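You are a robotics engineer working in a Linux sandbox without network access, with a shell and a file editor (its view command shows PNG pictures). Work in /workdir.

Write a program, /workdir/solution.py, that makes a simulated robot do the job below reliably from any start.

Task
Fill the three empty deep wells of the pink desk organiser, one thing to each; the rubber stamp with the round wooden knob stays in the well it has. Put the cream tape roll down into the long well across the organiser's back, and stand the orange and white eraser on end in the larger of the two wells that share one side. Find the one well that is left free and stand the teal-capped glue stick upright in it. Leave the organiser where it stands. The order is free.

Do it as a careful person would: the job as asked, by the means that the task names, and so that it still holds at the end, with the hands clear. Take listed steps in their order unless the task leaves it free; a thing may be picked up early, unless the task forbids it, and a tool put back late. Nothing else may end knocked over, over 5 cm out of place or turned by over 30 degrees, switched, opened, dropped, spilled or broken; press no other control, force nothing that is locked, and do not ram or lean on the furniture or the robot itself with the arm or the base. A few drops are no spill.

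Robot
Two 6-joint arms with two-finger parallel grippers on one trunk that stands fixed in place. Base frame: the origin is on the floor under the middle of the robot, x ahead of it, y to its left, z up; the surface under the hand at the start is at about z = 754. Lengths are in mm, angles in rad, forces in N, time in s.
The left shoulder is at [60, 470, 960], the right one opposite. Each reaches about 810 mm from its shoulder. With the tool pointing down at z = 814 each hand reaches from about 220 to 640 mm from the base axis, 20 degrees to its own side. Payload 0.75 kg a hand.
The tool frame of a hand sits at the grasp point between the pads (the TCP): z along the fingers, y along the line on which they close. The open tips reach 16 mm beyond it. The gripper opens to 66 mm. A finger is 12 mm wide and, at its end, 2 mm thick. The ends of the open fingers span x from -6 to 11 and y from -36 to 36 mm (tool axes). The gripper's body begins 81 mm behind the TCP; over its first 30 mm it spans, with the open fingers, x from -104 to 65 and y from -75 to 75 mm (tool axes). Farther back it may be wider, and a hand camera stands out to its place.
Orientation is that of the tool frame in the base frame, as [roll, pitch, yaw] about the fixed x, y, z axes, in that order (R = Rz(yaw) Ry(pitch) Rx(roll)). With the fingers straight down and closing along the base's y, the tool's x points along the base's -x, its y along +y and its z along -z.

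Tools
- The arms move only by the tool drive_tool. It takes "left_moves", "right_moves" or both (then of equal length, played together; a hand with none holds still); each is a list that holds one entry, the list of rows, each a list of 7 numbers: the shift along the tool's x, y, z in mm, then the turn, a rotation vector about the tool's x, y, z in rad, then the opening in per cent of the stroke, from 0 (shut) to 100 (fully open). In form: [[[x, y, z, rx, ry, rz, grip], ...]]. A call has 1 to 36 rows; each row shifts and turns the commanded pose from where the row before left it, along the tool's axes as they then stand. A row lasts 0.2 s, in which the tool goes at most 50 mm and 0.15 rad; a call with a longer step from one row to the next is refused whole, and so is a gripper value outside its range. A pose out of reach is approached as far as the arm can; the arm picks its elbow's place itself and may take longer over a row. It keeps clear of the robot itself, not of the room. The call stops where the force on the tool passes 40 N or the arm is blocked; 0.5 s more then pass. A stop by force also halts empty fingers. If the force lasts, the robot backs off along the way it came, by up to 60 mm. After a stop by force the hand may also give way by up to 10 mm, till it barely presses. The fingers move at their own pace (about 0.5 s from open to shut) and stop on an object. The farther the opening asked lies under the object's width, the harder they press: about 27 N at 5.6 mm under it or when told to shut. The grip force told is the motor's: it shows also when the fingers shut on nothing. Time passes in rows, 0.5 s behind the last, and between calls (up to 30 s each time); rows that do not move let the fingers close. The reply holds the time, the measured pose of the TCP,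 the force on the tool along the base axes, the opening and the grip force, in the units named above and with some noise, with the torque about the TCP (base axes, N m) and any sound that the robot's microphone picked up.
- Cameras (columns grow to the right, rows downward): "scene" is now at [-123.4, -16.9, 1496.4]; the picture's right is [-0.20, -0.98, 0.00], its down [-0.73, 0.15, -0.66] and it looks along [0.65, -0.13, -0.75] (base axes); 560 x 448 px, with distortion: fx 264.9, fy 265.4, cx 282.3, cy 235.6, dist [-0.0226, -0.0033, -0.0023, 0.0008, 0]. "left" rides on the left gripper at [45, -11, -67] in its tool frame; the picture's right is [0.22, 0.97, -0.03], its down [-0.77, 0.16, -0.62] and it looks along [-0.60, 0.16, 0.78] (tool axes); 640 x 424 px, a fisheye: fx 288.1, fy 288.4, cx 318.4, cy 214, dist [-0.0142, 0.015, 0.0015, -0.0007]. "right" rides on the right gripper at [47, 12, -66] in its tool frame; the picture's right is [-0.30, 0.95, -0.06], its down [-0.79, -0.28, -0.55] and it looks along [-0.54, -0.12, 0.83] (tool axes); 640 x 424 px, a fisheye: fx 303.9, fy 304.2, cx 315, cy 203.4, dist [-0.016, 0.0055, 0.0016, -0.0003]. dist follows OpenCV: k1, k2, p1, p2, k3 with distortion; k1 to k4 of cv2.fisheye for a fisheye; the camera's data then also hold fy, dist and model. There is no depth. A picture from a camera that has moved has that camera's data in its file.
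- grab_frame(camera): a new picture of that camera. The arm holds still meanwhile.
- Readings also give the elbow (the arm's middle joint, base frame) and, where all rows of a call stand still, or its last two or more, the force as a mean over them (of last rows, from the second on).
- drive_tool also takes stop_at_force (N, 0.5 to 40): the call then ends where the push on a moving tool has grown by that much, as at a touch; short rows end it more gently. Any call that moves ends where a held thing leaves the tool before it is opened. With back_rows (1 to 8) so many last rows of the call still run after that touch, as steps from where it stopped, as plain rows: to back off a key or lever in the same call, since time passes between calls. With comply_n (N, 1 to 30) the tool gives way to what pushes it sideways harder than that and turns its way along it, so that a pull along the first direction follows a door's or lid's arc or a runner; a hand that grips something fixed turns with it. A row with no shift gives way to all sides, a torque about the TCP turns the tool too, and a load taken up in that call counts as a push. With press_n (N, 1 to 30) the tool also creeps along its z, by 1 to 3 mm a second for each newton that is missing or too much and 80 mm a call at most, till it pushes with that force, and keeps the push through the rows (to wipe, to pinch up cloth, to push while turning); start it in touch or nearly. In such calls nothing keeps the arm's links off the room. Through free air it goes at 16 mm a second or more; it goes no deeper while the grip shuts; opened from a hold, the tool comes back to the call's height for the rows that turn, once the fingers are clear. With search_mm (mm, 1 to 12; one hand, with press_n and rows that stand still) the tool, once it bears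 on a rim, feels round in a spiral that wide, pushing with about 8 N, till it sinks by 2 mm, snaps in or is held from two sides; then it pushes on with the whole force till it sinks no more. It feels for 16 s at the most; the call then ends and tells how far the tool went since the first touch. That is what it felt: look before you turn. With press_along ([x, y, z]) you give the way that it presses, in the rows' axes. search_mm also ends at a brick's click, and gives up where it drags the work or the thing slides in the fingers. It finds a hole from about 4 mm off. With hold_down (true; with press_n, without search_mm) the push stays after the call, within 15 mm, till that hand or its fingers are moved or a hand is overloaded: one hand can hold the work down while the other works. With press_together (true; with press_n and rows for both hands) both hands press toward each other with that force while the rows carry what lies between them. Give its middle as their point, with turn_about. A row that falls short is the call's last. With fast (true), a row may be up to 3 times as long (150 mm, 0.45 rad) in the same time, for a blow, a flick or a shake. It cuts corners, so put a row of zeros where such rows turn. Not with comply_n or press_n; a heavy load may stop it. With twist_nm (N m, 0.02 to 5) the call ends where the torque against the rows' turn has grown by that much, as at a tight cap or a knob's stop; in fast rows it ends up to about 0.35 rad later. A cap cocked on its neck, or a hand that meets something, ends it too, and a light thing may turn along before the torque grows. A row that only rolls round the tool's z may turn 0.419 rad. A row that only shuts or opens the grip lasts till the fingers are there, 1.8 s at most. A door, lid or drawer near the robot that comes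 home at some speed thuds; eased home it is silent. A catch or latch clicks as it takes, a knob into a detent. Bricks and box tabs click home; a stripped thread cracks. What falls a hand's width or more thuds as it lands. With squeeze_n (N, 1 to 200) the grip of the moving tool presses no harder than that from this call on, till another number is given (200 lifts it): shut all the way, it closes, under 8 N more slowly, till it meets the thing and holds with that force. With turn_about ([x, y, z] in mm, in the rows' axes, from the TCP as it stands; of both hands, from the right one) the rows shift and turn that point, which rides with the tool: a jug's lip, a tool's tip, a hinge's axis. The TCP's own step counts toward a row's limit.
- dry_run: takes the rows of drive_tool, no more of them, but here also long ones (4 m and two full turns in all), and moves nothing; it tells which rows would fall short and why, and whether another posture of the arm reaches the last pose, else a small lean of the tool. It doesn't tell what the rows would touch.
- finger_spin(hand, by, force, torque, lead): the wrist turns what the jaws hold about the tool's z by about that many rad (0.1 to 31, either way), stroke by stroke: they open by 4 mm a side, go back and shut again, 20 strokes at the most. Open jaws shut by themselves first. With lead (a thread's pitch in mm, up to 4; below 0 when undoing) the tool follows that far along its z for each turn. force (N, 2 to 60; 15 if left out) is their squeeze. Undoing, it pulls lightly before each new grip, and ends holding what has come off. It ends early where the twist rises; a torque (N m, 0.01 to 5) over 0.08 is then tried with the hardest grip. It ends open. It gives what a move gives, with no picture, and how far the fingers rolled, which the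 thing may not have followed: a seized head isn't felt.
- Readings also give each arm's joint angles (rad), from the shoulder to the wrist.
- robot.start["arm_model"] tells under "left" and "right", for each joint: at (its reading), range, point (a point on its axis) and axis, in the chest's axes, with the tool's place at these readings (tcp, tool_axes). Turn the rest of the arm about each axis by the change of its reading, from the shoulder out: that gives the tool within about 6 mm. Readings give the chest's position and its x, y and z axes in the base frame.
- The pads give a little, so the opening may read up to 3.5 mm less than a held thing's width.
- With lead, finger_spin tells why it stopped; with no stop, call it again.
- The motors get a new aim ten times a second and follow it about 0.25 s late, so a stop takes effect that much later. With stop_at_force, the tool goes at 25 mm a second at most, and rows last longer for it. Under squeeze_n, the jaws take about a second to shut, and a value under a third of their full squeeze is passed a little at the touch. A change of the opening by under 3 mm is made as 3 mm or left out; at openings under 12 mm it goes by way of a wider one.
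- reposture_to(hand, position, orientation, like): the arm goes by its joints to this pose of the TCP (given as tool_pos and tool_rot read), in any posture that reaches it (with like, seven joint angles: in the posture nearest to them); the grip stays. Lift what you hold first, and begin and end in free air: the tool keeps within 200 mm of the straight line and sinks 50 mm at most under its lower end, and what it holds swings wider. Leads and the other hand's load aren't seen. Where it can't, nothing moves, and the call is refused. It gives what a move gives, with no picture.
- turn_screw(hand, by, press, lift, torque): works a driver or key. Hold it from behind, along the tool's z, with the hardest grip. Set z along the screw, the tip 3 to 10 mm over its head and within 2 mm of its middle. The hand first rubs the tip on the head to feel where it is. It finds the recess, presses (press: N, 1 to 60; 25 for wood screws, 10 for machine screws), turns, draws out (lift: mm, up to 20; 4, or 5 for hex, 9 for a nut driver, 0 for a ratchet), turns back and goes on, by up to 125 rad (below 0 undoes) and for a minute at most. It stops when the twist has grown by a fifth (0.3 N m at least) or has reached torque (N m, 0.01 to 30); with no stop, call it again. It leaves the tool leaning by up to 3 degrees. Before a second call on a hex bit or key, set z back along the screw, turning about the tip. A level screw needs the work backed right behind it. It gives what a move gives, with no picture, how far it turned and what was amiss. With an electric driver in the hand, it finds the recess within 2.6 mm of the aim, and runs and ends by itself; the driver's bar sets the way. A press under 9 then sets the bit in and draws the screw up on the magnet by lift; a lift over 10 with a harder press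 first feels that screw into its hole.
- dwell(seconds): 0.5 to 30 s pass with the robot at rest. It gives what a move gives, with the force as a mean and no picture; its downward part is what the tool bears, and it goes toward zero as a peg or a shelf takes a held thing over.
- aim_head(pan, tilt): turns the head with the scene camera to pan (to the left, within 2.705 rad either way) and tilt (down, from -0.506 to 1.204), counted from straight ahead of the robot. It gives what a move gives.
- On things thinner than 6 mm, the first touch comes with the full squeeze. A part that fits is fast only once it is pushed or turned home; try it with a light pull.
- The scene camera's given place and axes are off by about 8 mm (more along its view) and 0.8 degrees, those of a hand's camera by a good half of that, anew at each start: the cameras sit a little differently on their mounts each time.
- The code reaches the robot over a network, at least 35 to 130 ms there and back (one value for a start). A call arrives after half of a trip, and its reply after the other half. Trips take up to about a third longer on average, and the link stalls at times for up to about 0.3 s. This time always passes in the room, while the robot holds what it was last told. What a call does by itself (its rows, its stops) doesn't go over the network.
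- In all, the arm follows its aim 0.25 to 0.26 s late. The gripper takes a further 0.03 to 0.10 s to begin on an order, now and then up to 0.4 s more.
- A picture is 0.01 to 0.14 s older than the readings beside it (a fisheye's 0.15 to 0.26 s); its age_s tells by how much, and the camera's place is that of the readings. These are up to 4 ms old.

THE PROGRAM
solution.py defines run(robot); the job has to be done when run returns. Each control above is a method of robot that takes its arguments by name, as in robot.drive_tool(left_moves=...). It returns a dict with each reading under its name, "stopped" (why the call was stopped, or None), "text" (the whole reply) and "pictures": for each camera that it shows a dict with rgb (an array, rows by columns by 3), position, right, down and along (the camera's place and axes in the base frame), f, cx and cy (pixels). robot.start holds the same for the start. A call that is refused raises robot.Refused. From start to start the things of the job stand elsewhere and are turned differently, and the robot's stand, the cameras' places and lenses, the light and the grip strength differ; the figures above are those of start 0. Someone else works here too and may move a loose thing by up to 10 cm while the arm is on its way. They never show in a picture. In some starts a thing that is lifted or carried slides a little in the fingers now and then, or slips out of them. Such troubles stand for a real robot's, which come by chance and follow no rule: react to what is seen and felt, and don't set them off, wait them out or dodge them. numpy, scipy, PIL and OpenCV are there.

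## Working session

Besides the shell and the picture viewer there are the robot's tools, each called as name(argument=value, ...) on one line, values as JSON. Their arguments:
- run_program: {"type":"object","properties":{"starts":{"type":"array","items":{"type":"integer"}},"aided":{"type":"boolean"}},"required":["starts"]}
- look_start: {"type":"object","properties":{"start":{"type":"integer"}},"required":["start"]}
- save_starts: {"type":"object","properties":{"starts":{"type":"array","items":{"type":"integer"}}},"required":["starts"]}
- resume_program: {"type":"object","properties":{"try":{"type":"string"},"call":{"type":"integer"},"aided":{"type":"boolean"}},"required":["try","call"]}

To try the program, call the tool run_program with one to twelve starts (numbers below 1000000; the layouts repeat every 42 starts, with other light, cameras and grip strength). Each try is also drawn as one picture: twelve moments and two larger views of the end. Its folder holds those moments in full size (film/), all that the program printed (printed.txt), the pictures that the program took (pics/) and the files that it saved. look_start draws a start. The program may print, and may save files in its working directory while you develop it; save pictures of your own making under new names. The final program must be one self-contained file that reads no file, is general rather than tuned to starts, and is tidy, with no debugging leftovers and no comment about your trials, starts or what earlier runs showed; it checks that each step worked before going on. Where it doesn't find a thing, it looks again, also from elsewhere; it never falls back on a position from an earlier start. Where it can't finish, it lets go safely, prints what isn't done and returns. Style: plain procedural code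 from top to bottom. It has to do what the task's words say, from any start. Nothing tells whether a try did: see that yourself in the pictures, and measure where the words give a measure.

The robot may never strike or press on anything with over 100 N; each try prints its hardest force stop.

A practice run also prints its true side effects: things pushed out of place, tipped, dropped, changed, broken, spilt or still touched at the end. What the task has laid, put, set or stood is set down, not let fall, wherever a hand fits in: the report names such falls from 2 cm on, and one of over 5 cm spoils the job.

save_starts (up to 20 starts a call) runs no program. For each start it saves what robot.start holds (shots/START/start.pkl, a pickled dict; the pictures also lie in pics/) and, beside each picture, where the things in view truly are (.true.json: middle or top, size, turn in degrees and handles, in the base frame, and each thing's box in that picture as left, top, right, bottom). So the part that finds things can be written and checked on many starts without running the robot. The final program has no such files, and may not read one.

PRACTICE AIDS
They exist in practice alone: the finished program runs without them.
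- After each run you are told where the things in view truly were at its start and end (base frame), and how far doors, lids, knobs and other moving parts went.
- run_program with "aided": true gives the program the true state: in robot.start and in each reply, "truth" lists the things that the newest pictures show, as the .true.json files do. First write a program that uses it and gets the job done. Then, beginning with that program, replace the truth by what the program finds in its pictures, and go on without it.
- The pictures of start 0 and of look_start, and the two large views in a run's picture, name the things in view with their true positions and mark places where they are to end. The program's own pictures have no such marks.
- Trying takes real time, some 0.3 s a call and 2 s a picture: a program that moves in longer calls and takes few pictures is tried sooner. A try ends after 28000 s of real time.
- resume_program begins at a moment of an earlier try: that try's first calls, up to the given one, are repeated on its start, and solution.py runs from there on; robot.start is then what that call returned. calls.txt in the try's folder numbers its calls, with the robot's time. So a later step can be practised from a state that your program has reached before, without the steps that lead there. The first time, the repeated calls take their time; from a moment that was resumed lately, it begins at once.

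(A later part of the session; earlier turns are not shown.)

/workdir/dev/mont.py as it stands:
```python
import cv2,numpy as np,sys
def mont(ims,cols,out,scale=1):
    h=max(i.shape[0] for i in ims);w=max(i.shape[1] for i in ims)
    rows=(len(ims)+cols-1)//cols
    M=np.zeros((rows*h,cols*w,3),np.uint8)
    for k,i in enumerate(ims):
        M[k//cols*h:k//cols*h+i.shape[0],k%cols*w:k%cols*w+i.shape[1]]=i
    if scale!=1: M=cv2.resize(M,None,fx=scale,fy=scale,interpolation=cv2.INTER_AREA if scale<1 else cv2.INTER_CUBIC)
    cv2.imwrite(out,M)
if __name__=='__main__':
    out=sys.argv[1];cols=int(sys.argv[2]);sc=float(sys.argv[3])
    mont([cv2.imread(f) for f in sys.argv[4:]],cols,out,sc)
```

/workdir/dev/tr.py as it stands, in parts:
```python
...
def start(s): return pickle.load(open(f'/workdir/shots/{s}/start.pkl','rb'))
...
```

```bash
cd /workdir; ls runs/004_start1 runs/004_start1/pics; grep -v "^right_\|^chest\|^head" runs/004_start1/printed.txt | cut -c1-420 | head -75
```

```text
runs/004_start1:
calls.txt
film
film.png
pics
printed.txt
solution.py

runs/004_start1/pics:
000_left.json
000_left.png
000_right.json
000_right.png
000_scene.json
000_scene.png
042_left.json
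042_left.png
/workdir/runs/004_start1 3.13.15 (main, Aug  5 2026, 12:25:43) [GCC 15.3.0] 2 ['Refused', 'start']
start 0.0 [316.4, 274.2, 1095.1] [3.135, -0.007, -3.142] [0.7, 0.3, -0.2] 65.9 None ['scene', 'right', 'left']
zero 0.8 [316.4, 274.2, 1095.1] [3.135, -0.007, -3.142] [1.2, -1.5, 2.8] 65.9 None []
time_s: 0.8
left_tool_pos: [316.4, 274.2, 1095.1]
left_tool_rot: [3.135, -0.007, -3.142]
left_force: [1.2, -1.5, 2.8]
left_mean force: [1.47, -1.08, 2.64]
left_torque: [0.27, 0.32, 0.01]
left_grip_width: 65.9
left_grasp_force: 0.1
left_joint angles: [0.653, -0.11, 0.0, 1.58, 0.0, 1.682, 0.651]
left_elbow: [81.0, 454.0, 1265.2]
left joints allow a turn about the tool's z of: [3.665, -2.269]
['stopped', 'text', 'time_s', 'left_tool_pos', 'left_tool_rot', 'left_force', 'left_mean force', 'left_torque', 'left_grip_width', 'left_grasp_force', 'left_joint angles', 'left_elbow', 'right_tool_pos', 'right_tool_rot', 'right_force', 'right_mean force', 'right_torque', 'right_grip_width', 'right_grasp_force', 'right_joint angles', 'right_elbow', "left joints allow a turn about the tool's z of", 'chest position', '
zero 1.6 [316.4, 274.2, 1095.1] [3.135, -0.007, -3.142] [2.0, -1.6, 3.9] 65.9 None []
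zero 2.5 [316.4, 274.2, 1095.1] [3.135, -0.007, -3.142] [1.4, -2.1, 3.1] 65.9 None []
zero 3.3 [316.4, 274.2, 1095.1] [3.135, -0.007, -3.142] [2.5, -2.0, 4.3] 65.9 None []
x+120 4.6 [436.6, 273.7, 1097.1] [3.14, -0.004, 3.141] [-15.4, 8.2, -11.0] 65.9 None []
zero 5.4 [437.9, 273.2, 1097.5] [3.14, -0.002, 3.141] [-17.4, 8.6, -12.0] 65.9 None []
zero 6.2 [437.9, 273.2, 1097.5] [3.14, -0.002, 3.141] [-16.5, 7.5, -11.0] 65.9 None []
y+2 7.1 [439.0, 275.0, 1097.4] [3.14, -0.002, 3.141] [-3.6, 0.1, -0.2] 65.9 None []
y+2 7.9 [438.6, 276.6, 1095.3] [3.136, -0.007, -3.142] [9.5, -5.3, 8.0] 65.9 None []
y+2 8.8 [438.0, 277.8, 1091.7] [3.133, -0.014, 3.142] [11.6, -6.1, 9.4] 65.9 None []
y+2 9.6 [438.5, 279.8, 1090.7] [3.131, -0.019, -3.14] [12.7, -8.4, 9.7] 65.9 None []
y+2 10.4 [439.1, 282.2, 1088.6] [3.13, -0.023, -3.14] [14.2, -8.2, 8.9] 65.9 None []
y+2 11.3 [439.1, 284.0, 1086.7] [3.128, -0.026, -3.14] [18.0, -9.8, 9.8] 65.9 None []
y-2 12.1 [439.0, 284.0, 1086.2] [3.128, -0.028, -3.14] [13.4, -6.3, 5.3] 65.9 None []
y-2 12.9 [438.8, 283.6, 1086.2] [3.128, -0.028, -3.142] [6.4, -2.8, 0.9] 65.9 None []
y-2 13.8 [438.3, 281.9, 1086.6] [3.127, -0.026, -3.142] [-5.5, 2.7, -8.1] 65.9 None []
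y-2 14.7 [437.9, 278.8, 1088.6] [3.131, -0.021, -3.142] [-7.9, 4.3, -8.5] 65.9 None []
y-2 15.5 [437.4, 277.4, 1089.2] [3.131, -0.017, 3.142] [-9.9, 5.6, -9.8] 65.9 None []
y-2 16.4 [436.9, 276.2, 1089.1] [3.131, -0.017, 3.142] [-9.4, 5.2, -8.5] 65.9 None []
z-2 17.2 [436.3, 275.0, 1089.2] [3.131, -0.017, 3.14] [-3.4, 2.4, -3.5] 65.9 None []
z-2 18.0 [437.1, 274.4, 1089.3] [3.135, -0.014, 3.14] [3.9, -2.1, 4.6] 65.9 None []
z-2 18.9 [437.5, 274.3, 1086.6] [3.135, -0.014, 3.14] [10.6, -6.4, 8.5] 65.9 None []
z-2 19.7 [437.7, 274.5, 1083.6] [3.133, -0.015, 3.14] [12.8, -7.5, 9.1] 65.9 None []
z-2 20.6 [437.8, 274.0, 1081.6] [3.133, -0.015, 3.14] [12.2, -6.3, 8.6] 65.9 None []
z-2 21.4 [437.7, 274.2, 1078.7] [3.131, -0.018, 3.14] [14.0, -6.6, 9.2] 65.9 None []
z+2 22.2 [437.7, 274.2, 1078.7] [3.131, -0.018, 3.14] [-3.7, 3.3, -6.3] 65.9 None []
z+2 23.1 [437.9, 274.4, 1080.4] [3.133, -0.018, 3.14] [-8.8, 4.9, -9.9] 65.9 None []
z+2 23.9 [437.8, 274.3, 1082.8] [3.133, -0.016, 3.14] [-9.8, 5.3, -9.0] 65.9 None []
z+2 24.7 [437.6, 274.4, 1085.3] [3.133, -0.016, 3.14] [-8.7, 6.1, -10.2] 65.9 None []
z+2 25.5 [437.5, 274.4, 1088.6] [3.135, -0.012, 3.14] [-10.5, 5.9, -10.2] 65.9 None []
z+2 26.4 [437.1, 274.6, 1091.1] [3.135, -0.012, 3.14] [-11.5, 5.6, -10.2] 65.9 None []
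z+2 27.2 [436.7, 274.7, 1092.3] [3.133, -0.014, 3.14] [-10.3, 5.8, -10.2] 65.9 None []
z+2 28.0 [436.9, 274.9, 1096.3] [3.135, -0.011, 3.14] [-11.7, 6.5, -10.3] 65.9 None []
x-120 29.3 [321.2, 271.6, 1095.9] [3.128, -0.017, -3.142] [11.6, -8.5, 8.5] 65.9 None []
dwell 31.9 [319.2, 271.4, 1095.3] [3.126, -0.019, -3.141] [12.5, -8.8, 7.2] 65.9 None []
taken
['stopped', 'text', 'taken', 'truth', 'pictures']
{'stopped': None, 'text': 'left hand would fall short: row 1 (row 1: joint 5 at its end (1 is at the shoulder); short by 195.0 mm and 0.0 rad; no clear posture reaches the last pose from here)', 'left hand would fall short': 'row 1 (row 1: joint 5 at its end (1 is at the shoulder); short by 195.0 mm and 0.0 rad; no clear posture reaches the last pose from here)', 'truth': [{'name': 'tape roll', 'centre': [352.0, 74.0
repost 34.1 [396.3, 251.1, 1045.0] [-3.129, -0.019, 2.0] [-13.1, 7.7, -5.1] 65.9 None []
time_s: 34.1
left_tool_pos: [396.3, 251.1, 1045.0]
left_tool_rot: [-3.129, -0.019, 2.0]
left_force: [-13.1, 7.7, -5.1]
left_torque: [0.27, 0.39, 0.07]
left_grip_width: 65.9
left_grasp_force: 0.1
left_joint angles: [0.578, 0.157, 0.0, 1.422, 0.0, 1.585, -0.565]
left_elbow: [149.2, 412.0, 1246.9]
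zero 35.0 [396.6, 251.0, 1044.7] [-3.129, -0.019, 1.997] [-13.2, 6.9, -4.1] 65.9 None []
time_s: 36.2
left_tool_pos: [396.6, 251.0, 1044.7]
left_tool_rot: [-3.129, -0.019, 1.997]
left_force: [-13.3, 7.3, -5.0]
left_torque: [0.28, 0.35, 0.05]
left_grip_width: 65.9
left_grasp_force: 0.1
left_joint angles: [0.578, 0.157, 0.0, 1.421, 0.0, 1.585, -0.569]
left_elbow: [149.2, 412.0, 1246.9]
```

```bash
cd /workdir; cat > dev/base.py <<'E'
import numpy as np, pickle, cv2
from scipy.spatial.transform import Rotation as Rot

UPPER, UPPER_BEND, FORE, WRIST = 305.85, 0.196, 300.0, 199.74
LOW = np.array([-3.054, -1.815, 0.035, -3.054, -1.832, -3.054])
HIGH = np.array([3.054, 1.221, 3.106, 3.054, 2.199, 3.054])
SIDE = {'left': -1.0, 'right': 1.0}

def rx(a): c,s=np.cos(a),np.sin(a); return np.array([[1,0,0],[0,c,-s],[0,s,c]])
def ry(a): c,s=np.cos(a),np.sin(a); return np.array([[c,0,s],[0,1,0],[-s,0,c]])
def rz(a): c,s=np.cos(a),np.sin(a); return np.array([[c,-s,0],[s,c,0],[0,0,1]])
def frame(R=np.eye(3),p=(0,0,0)):
    T=np.eye(4);T[:3,:3]=R;T[:3,3]=p;return T
def inv(T): return frame(T[:3,:3].T,-T[:3,:3].T@T[:3,3])
def app(T,P): return np.asarray(P)@T[:3,:3].T+T[:3,3]
def shoulder(h): return np.array([60.0,-470*SIDE[h],960.0])
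def fk(h,q):
    s=SIDE[h]
    A=rz(s*q[0]); el=shoulder(h)+A@ry(q[1]+UPPER_BEND)@[0,0,UPPER]
    F=A@ry(q[1]+q[2]-np.pi/2); w=el+F[:,0]*FORE
    W=F@rx(s*q[3])@ry(q[4])@rx(s*q[5])
    return frame(W@ry(np.pi/2),w+W[:,0]*WRIST)
def ik(h,T):
    s=SIDE[h]
    w=T[:3,3]-T[:3,2]*WRIST-shoulder(h)
    d=np.linalg.norm(w)
    c=(d*d-UPPER**2-FORE**2)/(2*UPPER*FORE)
    if abs(c)>=1: return None
    bend=np.arccos(c); head=np.arctan2(w[1],w[0])
    q1=np.arctan2(np.hypot(w[0],w[1]),w[2])-np.arctan2(FORE*np.sin(bend),UPPER+FORE*c)-UPPER_BEND
    q2=bend+UPPER_BEND
    M=(rz(head)@ry(q1+q2-np.pi/2)).T@T[:3,:3]@ry(-np.pi/2)
    return np.array([s*head,q1,q2,s*np.arctan2(M[1,0],-M[2,0]),np.arccos(np.clip(M[0,0],-1,1)),s*np.arctan2(M[0,1],M[0,2])])
def read_pose(r,h): return frame(Rot.from_euler('xyz',r[h+'_tool_rot']).as_matrix(),r[h+'_tool_pos'])
def read_q(r,h): return np.delete(r[h+'_joint angles'],2)
DOWN=np.diag([-1.0,1,-1])
def tool(p,yaw=0,lean=0,toward=0):
    return frame(Rot.from_rotvec(lean*np.array([np.sin(toward),-np.cos(toward),0])).as_matrix()@rz(yaw)@DOWN,p)
E
cat > dev/explib.py <<'E'
S={}
LOG=[]
def init(robot):
    S['robot']=robot;S['r']=robot.start
    S['cmd']={h:read_pose(robot.start,h) for h in SIDE};S['grip']={h:100 for h in SIDE}
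def send(h,poses,**kw):
    rows=[];C=S['cmd'][h]
    for T in poses:
        D=inv(C)@T;C=T
        rows.append([*map(float,D[:3,3]),*map(float,Rot.from_matrix(D[:3,:3]).as_rotvec()),S['grip'][h]])
    for i in range(0,len(rows),36):
        r=S['robot'].drive_tool(**{h+'_moves':[rows[i:i+36]]},**kw)
        if r['stopped']: print('STOP',r['stopped'])
    S['cmd'][h]=C;S['r']=r
    LOG.append(('move',h,C,{k:v for k,v in r.items() if k!='pictures'}))
    return r
def goq(h,q1,**kw):
    q0=ik(h,S['cmd'][h]);n=1
    while True:
        P=[fk(h,q0+(q1-q0)*t) for t in np.linspace(0,1,n+1)]
        D=[inv(a)@b for a,b in zip(P,P[1:])]
        if all(np.linalg.norm(d[:3,3])<40 and Rot.from_matrix(d[:3,:3]).magnitude()<0.14 for d in D): break
        n+=1
    return send(h,P[1:]+P[-1:]*2,**kw)
def go(h,T,**kw):
    q1=ik(h,T)
    if q1 is None or (q1<LOW).any() or (q1>HIGH).any(): print('unreachable',T[:3,3],q1);return None
    return goq(h,q1,**kw)
def grip(h,g,**kw):
    S['grip'][h]=g;return send(h,[S['cmd'][h]]*2,**kw)
def snap(c,tag=''):
    r=S['robot'].grab_frame(camera=c);p=r['pictures'][c]
    LOG.append(('pic',c,tag,p,{k:v for k,v in S['r'].items() if k!='pictures'},r.get('truth')))
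    return p
def save(): pickle.dump(LOG,open('log.pkl','wb'))
def look_pose(h,target,dist,yaw,lean=0,toward=0):
    p=S['robot'].start['pictures'][h];T0=read_pose(S['robot'].start,h)
    cam=app(inv(T0),p['position'])
    d=np.array([0,0,45.])-cam;d/=np.linalg.norm(d)
    T=tool([0,0,0],yaw,lean,toward)
    T[:3,3]=np.array(target)-T[:3,:3]@(cam+d*dist)
    return T
E
cat > dev/e1.py <<'E'
def run(robot):
    init(robot)
    h='left'
    for yaw,lean,tw,dist in [(0,0,0,260),(0,-0.3,0,230),(-0.8,0,0,240),(-1.6,0,0,240),(-2.4,0,0,240),(-3.1,0.3,-0.6,240),(-3.1,0.6,-0.6,240),(-1.6,0.5,-0.6,240),(-0.6,0.4,-0.6,300),(0.8,0,0,240),(1.6,0.3,-1.0,240),(2.2,0.4,-0.6,200),(0,0.3,1.0,260),(0,0.3,-2.0,260)]:
        if go(h,look_pose(h,[506,173,850],dist,yaw,lean,tw)): snap(h,'org')
    for tg in ([352,74,764],[320,284,850]):
        for yaw in (0,-1.5):
            if go(h,look_pose(h,tg,210 if tg[2]<800 else 150,yaw)): snap(h,'obj')
    go(h,tool([450,560,880],0.2))
    for g in (100,75,50,25,10,0,100):
        grip(h,g);snap(h,'fing')
    h='right'
    if go(h,look_pose(h,[443,-49,762],200,0.7)): snap(h,'obj')
    if go(h,look_pose(h,[443,-49,762],130,1.57)): snap(h,'obj')
    go(h,tool([420,-150,900],0.7))
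    go(h,tool([400,-300,850],0.2))
    for g in (100,75,50,25,10,0,100):
        grip(h,g);snap(h,'fing')
    save()
E
cat dev/base.py dev/explib.py dev/e1.py > solution.py; cd dev; python3 -c "
from base import *; from tr import *
for s in (0,1,22):
  d=start(s)
  for h in SIDE:
    m=d['arm_model'][h];q=np.delete(m['at'],2)
    print(fk(h,q)[:3,3]-[0,0,960]-m['tcp'],np.abs(fk(h,q)[:3,:3].T-m['tool_axes']).max(),(ik(h,read_pose(d,h))-q).round(4))
q=np.array([.3,.2,1.2,.5,1.1,-.7])
for h in SIDE:
    m=d['arm_model'][h];T=frame(np.array(m['tool_axes']).T,m['tcp']);qq=np.insert(q,2,0)
    for j in range(6,-1,-1):
        R=Rot.from_rotvec(np.array(m['axis'][j])*(qq[j]-m['at'][j])).as_matrix();p=np.array(m['point'][j]);T=frame(R,p-R@p)@T
    print((T-fk(h,q)).round(3),ik(h,fk(h,q)))
"
```

```text
[-0.04709787  0.05062852  0.00334467] 0.0008265397447261536 [-0.0001 -0.0002  0.     -0.0006 -0.0004  0.0007]
[-0.00636328 -0.03337971  0.00746051] 0.0007749239644674029 [ 0.      0.0004 -0.0002  0.      0.0002 -0.0003]
[-0.04681403  0.01880296  0.05899985] 0.0008887555421347852 [-0.0001 -0.0008  0.0017 -0.0006 -0.0017  0.0007]
[-0.12291991 -0.00394543  0.00107164] 0.000797598000288639 [-0.0001  0.0004 -0.0001  0.0002 -0.0009  0.0015]
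[-0.07239803 -0.01736331 -0.00586319] 0.0008032758445529796 [-0.0006 -0.0002 -0.0001  0.001   0.0003  0.0006]
[-0.02755696 -0.02575363 -0.02276427] 0.0008287306156819964 [ 0.0003 -0.      0.0006 -0.0003 -0.0003  0.0005]
[[-0.00000e+00 -0.00000e+00  0.00000e+00  5.10000e-02]
 [-1.00000e-03  0.00000e+00 -0.00000e+00 -5.90000e-02]
 [-1.00000e-03 -0.00000e+00  1.00000e-03 -9.59923e+02]
 [ 0.00000e+00  0.00000e+00  0.00000e+00  0.00000e+00]] [ 0.3  0.2  1.2  0.5  1.1 -0.7]
[[-0.00000e+00  0.00000e+00  0.00000e+00 -2.40000e-02]
 [ 1.00000e-03  0.00000e+00  0.00000e+00  2.50000e-02]
 [-1.00000e-03  1.00000e-03  1.00000e-03 -9.59928e+02]
 [ 0.00000e+00  0.00000e+00  0.00000e+00  0.00000e+00]] [ 0.3  0.2  1.2  0.5  1.1 -0.7]
```

run_program(starts=[1], aided=true)

```text
start 1: the program ran to its end; ended at 83 s after 69 calls; force stops 0; side effects: none; picture: runs/005_start1/film.png
truly, at the start (base frame, mm): tape roll middle [352.0, 74.0, 764.0], turned 18.0 degrees; glue stick middle [320.0, 284.0, 804.0], turned 86.0 degrees; pink organiser small well top [441.0, 236.0, 760.0], turned -80.0 degrees; eraser middle [443.0, -49.0, 762.0], turned -91.0 degrees; upper drawer of the pink organiser middle [473.0, 167.0, 812.0], slid to 0.0 (shut 0.0, open 72.0); desk organiser middle [506.0, 173.0, 806.0], turned -80.0 degrees; lower drawer of the pink organiser middle [473.0, 167.0, 772.0], slid to 0.0 (shut 0.0, open 72.0); printed sheet middle [579.0, -648.0, 756.0], its own corners [[419.0, -562.0, 756.0], [444.0, -770.0, 756.0], [739.0, -734.0, 756.0], [714.0, -526.0, 756.0]], 100% lying open; rubber stamp middle [497.0, 97.0, 799.0], turned 10.0 degrees; printed sheet middle [739.0, -503.0, 756.0], its own corners [[579.0, -417.0, 756.0], [604.0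, -625.0, 757.0], [899.0, -589.0, 763.0], [874.0, -381.0, 756.0]], 100% lying open
truly, at the end (base frame, mm): tape roll middle [352.0, 74.0, 764.0], turned 18.0 degrees; glue stick middle [320.0, 284.0, 804.0], turned 86.0 degrees; pink organiser small well top [441.0, 236.0, 760.0], turned -80.0 degrees; eraser middle [443.0, -49.0, 762.0], turned -91.0 degrees; printed sheet middle [639.0, -205.0, 756.0], its own corners [[476.0, -124.0, 756.0], [508.0, -331.0, 758.0], [801.0, -284.0, 764.0], [769.0, -78.0, 756.0]], 100% lying open; printed sheet middle [732.0, -303.0, 756.0], its own corners [[646.0, -463.0, 756.0], [854.0, -437.0, 756.0], [818.0, -142.0, 756.0], [610.0, -168.0, 756.0]], 100% lying open; desk organiser middle [506.0, 173.0, 806.0], turned -80.0 degrees; printed sheet middle [579.0, -648.0, 756.0], its own corners [[419.0, -562.0, 756.0], [444.0, -770.0, 756.0], [739.0, -734.0, 756.0], [714.0, -526.0, 756.0]], 100% lying open; upper drawer of the pink organiser middle [473.0, 167.0, 812.0], slid to 0.0 (shut 0.0, open 72.0); printed sheet middle [739.0, -503.0, 756.0], its own corners [[579.0, -417.0, 756.0], [604.0, -625.0, 757.0], [899.0, -589.0, 763.0], [874.0, -381.0, 756.0]], 100% lying open; lower drawer of the pink organiser middle [473.0, 167.0, 772.0], slid to 0.0 (shut 0.0, open 72.0); rubber stamp middle [497.0, 97.0, 799.0], turned 10.0 degrees
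truly, parts that move: upper drawer of the pink organiser slides from 0 (shut) to 72 (open) mm: 0 at the start, 0 to 0 on the way, 0 at the end; lower drawer of the pink organiser slides from 0 (shut) to 72 (open) mm: 0 at the start, 0 to 0 on the way, 0 at the end
unreachable [504.49058915 160.69757505 991.97380922] None
```

```bash
cd /workdir; ls runs/005_start1/pics/*.png | tr '\n' ' '; python3 dev/mont.py dev/m1.png 3 1 $(ls runs/005_start1/pics/*left.png | sed -n '2p;3p;5p;7p;8p;9p;11p;12p;14p')
```

```text
runs/005_start1/pics/000_left.png runs/005_start1/pics/000_right.png runs/005_start1/pics/000_scene.png runs/005_start1/pics/002_left.png runs/005_start1/pics/004_left.png runs/005_start1/pics/007_left.png runs/005_start1/pics/009_left.png runs/005_start1/pics/011_left.png runs/005_start1/pics/014_left.png runs/005_start1/pics/016_left.png runs/005_start1/pics/019_left.png runs/005_start1/pics/021_left.png runs/005_start1/pics/024_left.png runs/005_start1/pics/026_left.png runs/005_start1/pics/029_left.png runs/005_start1/pics/031_left.png runs/005_start1/pics/033_left.png runs/005_start1/pics/036_left.png runs/005_start1/pics/039_left.png runs/005_start1/pics/041_left.png runs/005_start1/pics/045_left.png runs/005_start1/pics/047_left.png runs/005_start1/pics/049_left.png runs/005_start1/pics/052_left.png runs/005_start1/pics/054_left.png runs/005_start1/pics/056_left.png runs/005_start1/pics/059_left.png runs/005_start1/pics/061_right.png runs/005_start1/pics/064_right.png runs/005_start1/pics/069_right.png runs/005_start1/pics/071_right.png runs/005_start1/pics/073_right.png runs/005_start1/pics/075_right.png runs/005_start1/pics/078_right.png runs/005_start1/pics/080_right.png runs/005_start1/pics/082_right.png 
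```

View /workdir/dev/m1.png

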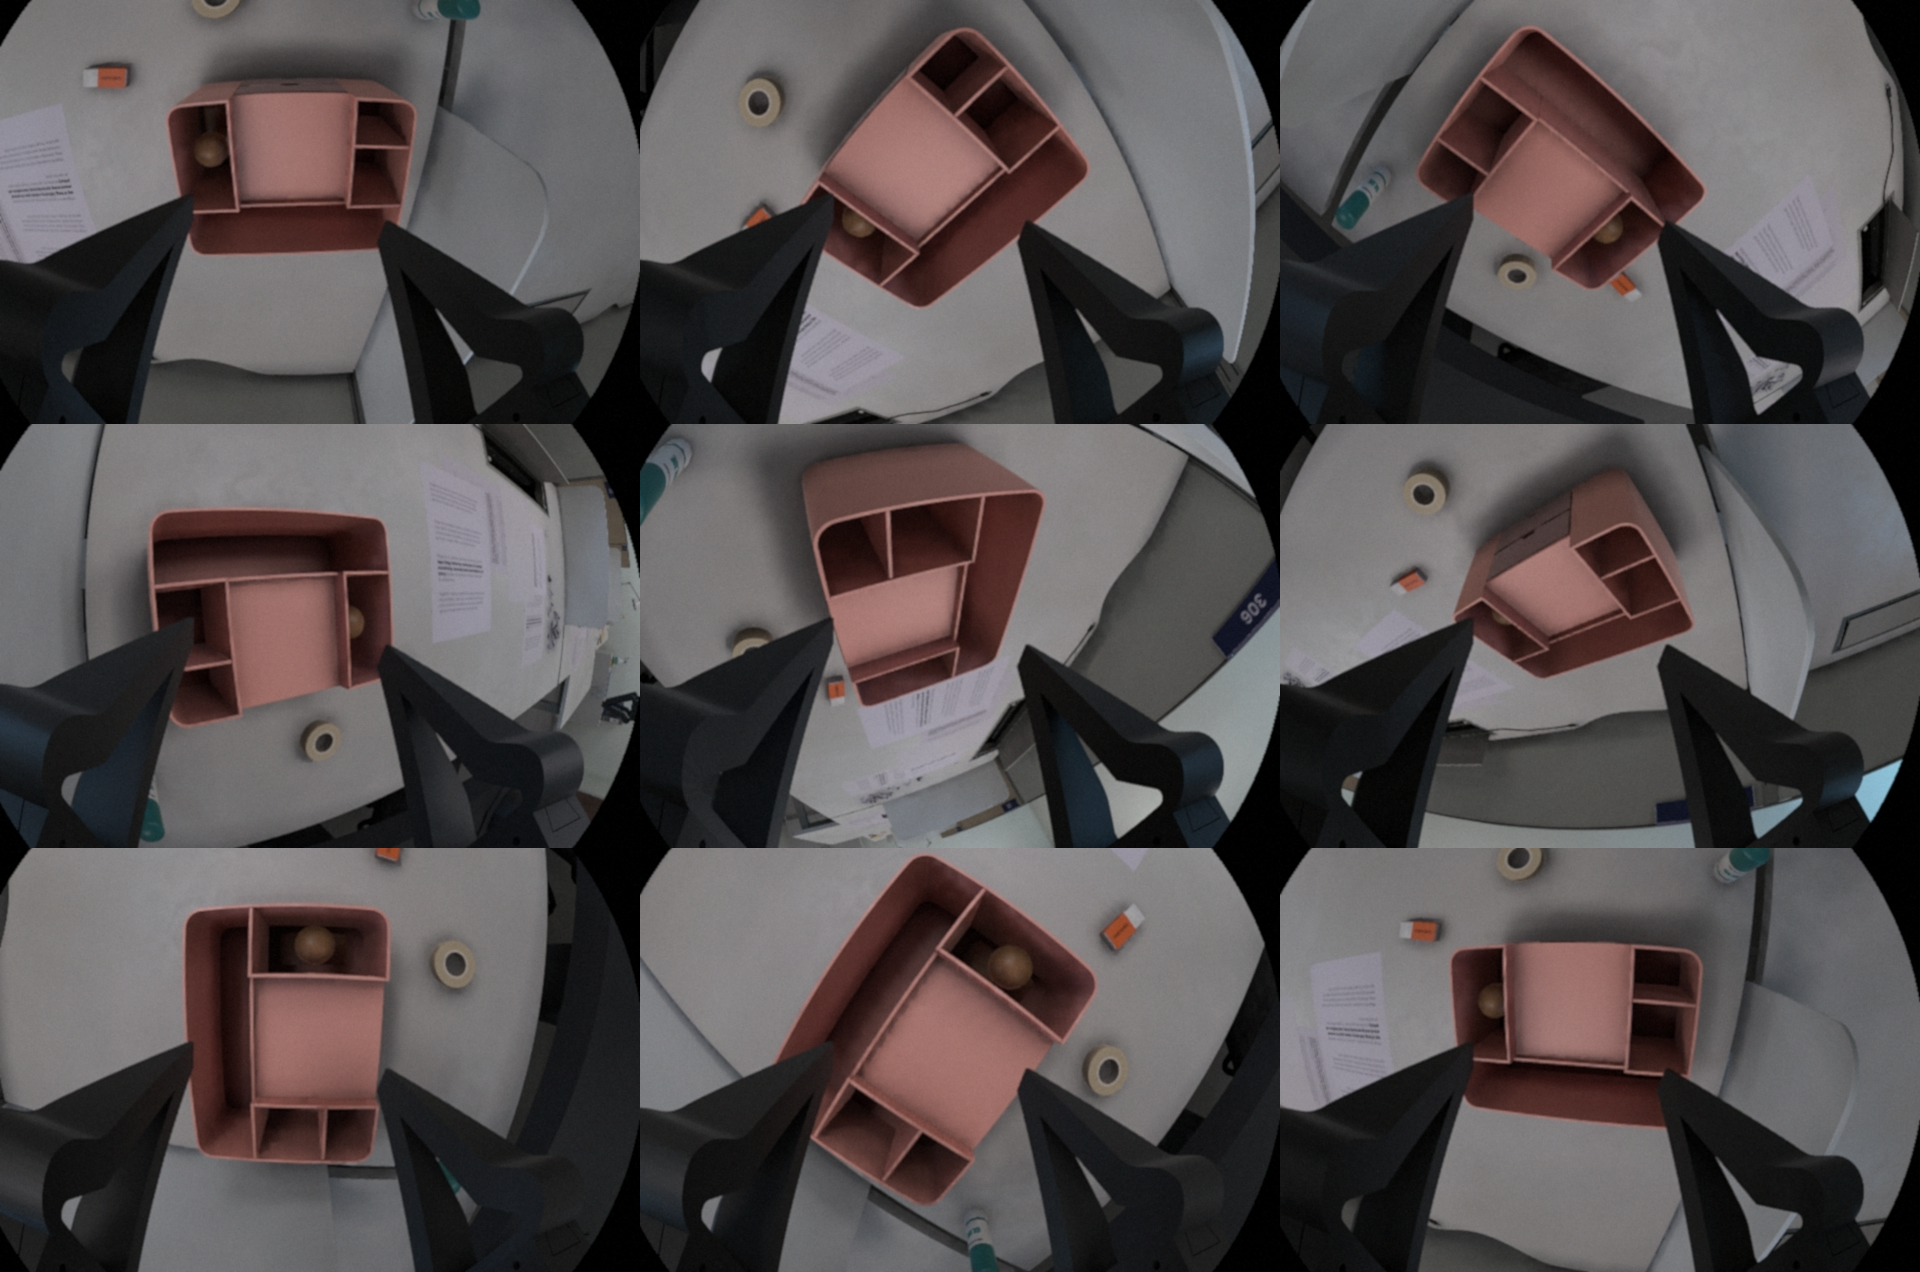

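```bash
cd /workdir; cat > dev/vis.py <<'E'
from base import *
from scipy.ndimage import map_coordinates, gaussian_filter
from scipy.optimize import least_squares
def cam_frame(p):
    U,_,V=np.linalg.svd(np.array([p['right'],p['down'],p['along']],float).T)
    return frame(U@V,p['position'])
def project(p,X):
    X=np.asarray(X,float);k=p['dist']
    if p['model']=='fisheye':
        r=np.maximum(np.hypot(X[...,0],X[...,1]),1e-9);t=np.arctan2(r,X[...,2]);t2=t*t
        s=t*(1+t2*(k[0]+t2*(k[1]+t2*(k[2]+t2*k[3]))))/r
        x,y=X[...,0]*s,X[...,1]*s
    else:
        a,b=X[...,0]/X[...,2],X[...,1]/X[...,2];r2=a*a+b*b
        s=1+r2*(k[0]+r2*(k[1]+r2*k[4]))
        x=a*s+2*k[2]*a*b+k[3]*(r2+2*a*a);y=b*s+k[2]*(r2+2*b*b)+2*k[3]*a*b
    return np.stack([p['f']*x+p['cx'],p['fy']*y+p['cy']],-1)
def rays(p,uv):
    uv=np.asarray(uv,float);k=p['dist']
    x=(uv[...,0]-p['cx'])/p['f'];y=(uv[...,1]-p['cy'])/p['fy']
    if p['model']=='fisheye':
        d=np.maximum(np.hypot(x,y),1e-9);t=d
        for _ in range(12):
            t2=t*t;t=0.5*t+0.5*d/(1+t2*(k[0]+t2*(k[1]+t2*(k[2]+t2*k[3]))))
        return np.stack([x/d*np.sin(t),y/d*np.sin(t),np.cos(t)],-1)
    a,b=x,y
    for _ in range(12):
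        r2=a*a+b*b;s=1+r2*(k[0]+r2*(k[1]+r2*k[4]))
        a,b=(x-2*k[2]*a*b-k[3]*(r2+2*a*a))/s,(y-k[2]*(r2+2*b*b)-2*k[3]*a*b)/s
    v=np.stack([a,b,np.ones_like(a)],-1);return v/np.linalg.norm(v,axis=-1,keepdims=True)
def twist(v): return frame(Rot.from_rotvec(v[3:6]).as_matrix(),v[:3])
def untwist(T): return np.r_[T[:3,3],Rot.from_matrix(T[:3,:3]).as_rotvec()]
def draw(p,sets,scale=2,crop=None,gain=1.0):
    im=cv2.resize(np.clip(p['rgb'][...,::-1]*gain,0,255).astype(np.uint8),None,fx=scale,fy=scale,interpolation=cv2.INTER_CUBIC)
    for uv,col in sets:
        for u,v in np.asarray(uv).reshape(-1,2):
            if abs(u)<5000 and abs(v)<5000: cv2.circle(im,(int(round((u+.5)*scale-.5)),int(round((v+.5)*scale-.5))),1 if scale>1 else 0,col,-1)
    if crop: im=im[crop[1]*scale:crop[3]*scale,crop[0]*scale:crop[2]*scale]
    return im
def load(run):
    import glob
    return pickle.load(open(glob.glob(f'/workdir/runs/{run:03d}_*/log.pkl')[0],'rb'))
E
cat > dev/o1.py <<'E'
from vis import *
from mont import mont
def seg(a,b,n): return np.linspace(a,b,n)
def rim(a=98.7,b=72.5,xi=49,yb=23.5,yd=-32,r=12):
    L=[seg([-a+r,b,100],[a-r,b,100],30)]
    for s in(-1,1):
        L+=[seg([s*a,-b+r,100],[s*a,b-r,100],25),seg([s*xi,-b,100],[s*xi,yb,100],20),seg([s*xi,yb,100],[s*a,yb,100],10),seg([s*xi,-b,100],[s*(a-r),-b,100],8)]
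    L+=[seg([-xi,yd,100],[-a,yd,100],10)]
    return np.vstack(L)
L=[e for e in load(5) if e[0]=='pic' and e[2]=='org']
O=frame(rz(np.radians(-80)),[506,173,756])
ims=[draw(e[3],[(project(e[3],app(inv(cam_frame(e[3]))@O,rim())),(0,255,0))],2,(120,0,480,360),1.4) for e in [L[i] for i in (0,3,5,6,9,10)]]
mont(ims,3,'m1.png',0.8)
E
cd dev; python3 o1.py
```

```text
(no output)
```

View /workdir/dev/m1.png

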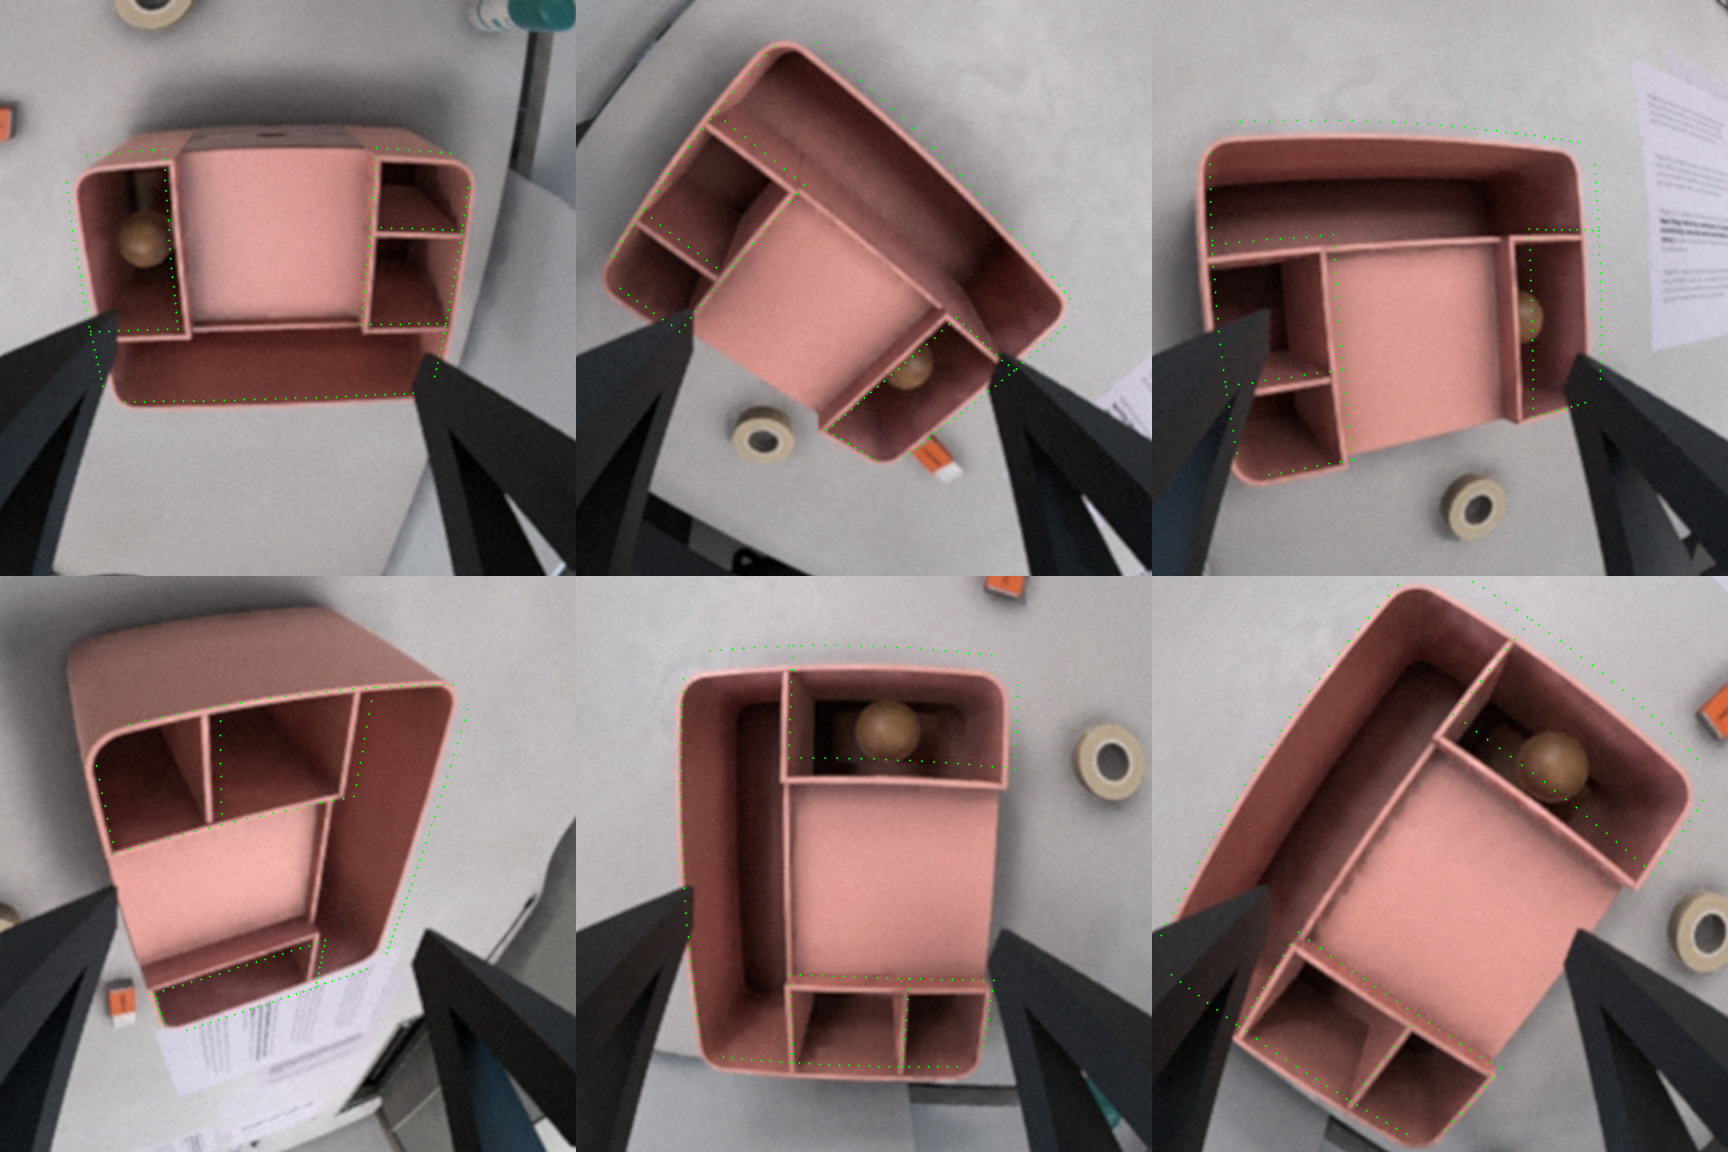

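```bash
cd /workdir/dev; cat > orgfit.py <<'E'
from vis import *
def rim_model(a=98.7,b=72.5,xi=49,yb=23.5,yd=-32,r=12,zt=86,step=5):
    P=[];D=[]
    def seg(p,q,n):
        p=np.array(p,float);q=np.array(q,float);d=(q-p)/np.linalg.norm(q-p)
        P.append(np.linspace(p+4*d,q-4*d,n));D.append(np.tile(d,(n,1)))
    seg([-a+r,b,100],[a-r,b,100],36)
    for s in(-1,1):
        seg([s*a,-b+r,100],[s*a,b-r,100],26);seg([s*xi,-b,100],[s*xi,yb,100],20);seg([s*xi,yb,100],[s*a,yb,100],10);seg([s*xi,-b,100],[s*(a-r),-b,100],8)
        for t in (-1,1):
            an=np.linspace(0,np.pi/2,5)
            P.append(np.c_[s*(a-r+r*np.cos(an)),t*(b-r+r*np.sin(an)),100+0*an]);D.append(np.c_[-s*np.sin(an),t*np.cos(an),0*an])
    seg([-xi,yd,100],[-a,yd,100],10)
    seg([-xi+5,yb,zt],[xi-5,yb,zt],16)
    return np.vstack(P),np.vstack(D)
def normals(p,T,P,D):
    uv=project(p,app(T,P));t=project(p,app(T,P+D))-uv
    t/=np.linalg.norm(t,axis=1,keepdims=True)
    return uv,t,np.c_[-t[:,1],t[:,0]]
def profiles(img,uv,t,n,s):
    pts=uv[:,None,None]+n[:,None,None]*s[None,:,None,None]+t[:,None,None]*np.arange(-2,3)[None,None,:,None]
    return map_coordinates(img,[pts[...,1],pts[...,0]],order=1,cval=np.nan).mean(2)
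def find_ridges(p,T,P,D,reach):
    rgb=p['rgb'].astype(float);img=gaussian_filter(rgb[...,0]-0.55*rgb[...,1],0.7)
    uv,t,n=normals(p,T,P,D)
    s=np.arange(-reach-4,reach+4.01,0.25);pr=profiles(img,uv,t,n,s)
    k=16;c=pr[:,k:-k];l=pr[:,:-2*k];r=pr[:,2*k:]
    sc=np.nan_to_num(c-np.maximum(l,r)*0.5-0.25*(l+r),nan=-1)
    sym=np.nan_to_num(c-0.5*(pr[:,k-10:-k-10]+pr[:,k+10:-k+10]),nan=-1)
    j=sc.argmax(1);i=np.arange(len(j))
    j2=np.where(np.abs(np.arange(sc.shape[1])-j[:,None])<=6,sym,-9).argmax(1)
    ok=sc[i,j]>4
    return uv+n*s[k:-k][j2][:,None],n,ok
def fit_org(p,T,P,D,reaches=(14,8,4,3)):
    for reach in reaches:
        m,n,ok=find_ridges(p,T,P,D,reach)
        C=frame(p=[0,0,100])
        f=lambda v:((project(p,app(T@C@twist(v)@inv(C),P[ok]))-m[ok])*n[ok]).sum(1)
        s=least_squares(f,np.zeros(6),loss='cauchy',f_scale=reach/6,x_scale=[1,1,1,.01,.01,.01])
        T=T@C@twist(s.x)@inv(C)
    return T,m,n,ok,s.fun
if __name__=='__main__':
    from mont import mont
    L=[e for e in load(5) if e[0]=='pic' and e[2]=='org']
    O=frame(rz(np.radians(-80)),[506,173,756])
    par=np.array([72.5,49,23.5,-32,12,86]);Ts=[inv(cam_frame(e[3]))@O for e in L]
    for it in range(3):
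        P,D=rim_model(98.75,*par);F=[fit_org(e[3],T,P,D,(14,8,4,3) if it==0 else (4,)) for e,T in zip(L,Ts)]
        Ts=[f[0] for f in F]
        def res(x):
            P,D=rim_model(98.75,*x[:6])
            return np.concatenate([((project(e[3],app(f[0]@twist(x[6+6*i:12+6*i]),P))-f[1])*f[2]).sum(1)[f[3]] for i,(e,f) in enumerate(zip(L,F))])
        s=least_squares(res,np.r_[par,np.zeros(6*len(L))],loss='cauchy',f_scale=.5,x_scale='jac');par=s.x[:6]
        Ts=[T@twist(s.x[6+6*i:12+6*i]) for i,T in enumerate(Ts)]
        print(par.round(2),np.median(np.abs(s.fun)),[int(f[3].sum()) for f in F])
    np.set_printoptions(suppress=True,linewidth=200)
    for e,T in zip(L,Ts):
        C=cam_frame(e[3]);Tt=read_pose(e[4],'left');M=inv(Tt)@C
        true=O@inv(T)@inv(M)
        print(read_q(e[4],'left').round(2),'dpos',(true[:3,3]-Tt[:3,3]).round(1),'drot base',np.degrees(untwist(true@inv(Tt))[3:]).round(2),'tool',np.degrees(untwist(inv(Tt)@true)[3:]).round(2),M[:3,3].round(1))
    pickle.dump(Ts,open('Ts5.pkl','wb'))
E
python3 orgfit.py
```

```text
[ 72.78  48.19  23.16 -32.98  13.17  91.45] 0.14839238469361155 [193, 196, 210, 196, 185, 188, 209, 205, 194, 204, 195, 202, 183]
[ 72.76  48.19  23.16 -32.94  13.18  92.08] 0.13509883964915775 [193, 196, 210, 196, 185, 190, 210, 205, 193, 204, 196, 201, 183]
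[ 72.77  48.19  23.16 -32.96  13.19  92.08] 0.07134789052044274 [193, 196, 210, 196, 185, 190, 210, 205, 193, 204, 196, 201, 183]
[ 0.67  0.52  0.96 -0.    1.66  0.67] dpos [-6.6 -0.4  1.9] drot base [-1.06 -0.22 -1.11] tool [ 1.06 -0.22  1.11] [ 55.5 -15.2 -70.5]
[ 0.6   0.49  1.13  0.    1.55 -0.21] dpos [-3.4  1.5  2.2] drot base [-0.5  -0.31 -0.89] tool [ 0.1  -0.57  0.89] [ 55.6 -15.5 -70.3]
[ 0.52  0.52  1.03  0.    1.59 -1.07] dpos [-0.3  2.4  2.4] drot base [-0.35 -0.79 -0.95] tool [-0.8  -0.33  0.95] [ 55.5 -15.2 -70.3]
[ 0.5   0.7   0.72  0.    1.72 -1.9 ] dpos [ 2.9 -0.5  2.8] drot base [-0.24 -1.05 -1.11] tool [-0.88  0.61  1.12] [ 55.4 -15.5 -70.1]
[ 0.5   0.41  1.28  0.03  1.18 -2.6 ] dpos [ 2.8 -3.4  5. ] drot base [-0.43 -1.27 -0.87] tool [-0.69  1.1   0.94] [ 55.3 -15.3 -70.2]
[ 0.48  0.12  1.81  0.11  0.64 -2.69] dpos [ 2.5 -1.8  7.3] drot base [-0.23 -1.31 -0.56] tool [-0.59  1.06  0.77] [ 55.4 -15.1 -70.6]
[ 0.48  0.05  1.97  0.09  0.65 -1.18] dpos [0.8 4.2 4.3] drot base [-0.07 -0.76 -0.47] tool [-0.62 -0.26  0.59] [ 55.8 -15.5 -70. ]
[ 0.64 -0.1   1.96 -0.02  0.91  0.05] dpos [-4.6  1.5  2.9] drot base [-0.33 -0.34 -0.72] tool [ 0.33 -0.47  0.64] [ 55.5 -15.5 -70.3]
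[ 0.68  0.75  0.63 -0.    1.76  1.48] dpos [-6.3 -4.1  2.1] drot base [-1.33 -0.04 -1.08] tool [0.95 0.93 1.08] [ 55.4 -15.5 -70.4]
[0.57 0.47 1.18 0.13 1.26 2.13] dpos [-4.5 -5.5  4.1] drot base [-1.38 -1.22 -0.88] tool [0.97 1.52 0.95] [ 55.3 -15.8 -70.3]
[0.59 0.37 1.48 0.01 0.92 2.78] dpos [-1.1 -5.8  4.8] drot base [-1.05 -1.36 -0.89] tool [0.19 1.75 0.8 ] [ 55.  -15.2 -70.7]
[ 0.88  0.61  0.92 -0.29  1.7   0.86] dpos [-7.9 -0.9  1.2] drot base [-0.92  0.31 -1.19] tool [1.11 0.03 1.06] [ 55.5 -15.7 -70.1]
[0.45 0.49 1.09 0.3  1.58 0.46] dpos [-5.2 -0.5  2.5] drot base [-0.74 -0.63 -0.8 ] tool [ 0.61 -0.39  1.03] [ 55.7 -15.4 -70.6]
```

```bash
cd /workdir/dev; cat > t.py <<'E'
from vis import *
from mont import mont
L=[e for e in load(5) if e[0]=='pic']
F=[e for e in L if e[2]=='fing'];Ob=[e for e in L if e[2]=='obj']
print([e[4][e[1]+'_grip_width'] for e in F])
mont([draw(e[3],[],1,None,1.7) for e in [F[0],F[3],F[5],F[7],F[10],F[12],Ob[0],Ob[2],Ob[5]]],3,'m1.png')
E
python3 t.py
```

```text
[65.9, 50.0, 33.0, 16.9, 6.0, 0.0, 65.9, 65.9, 50.0, 33.0, 16.9, 6.0, 0.0, 65.9]
```

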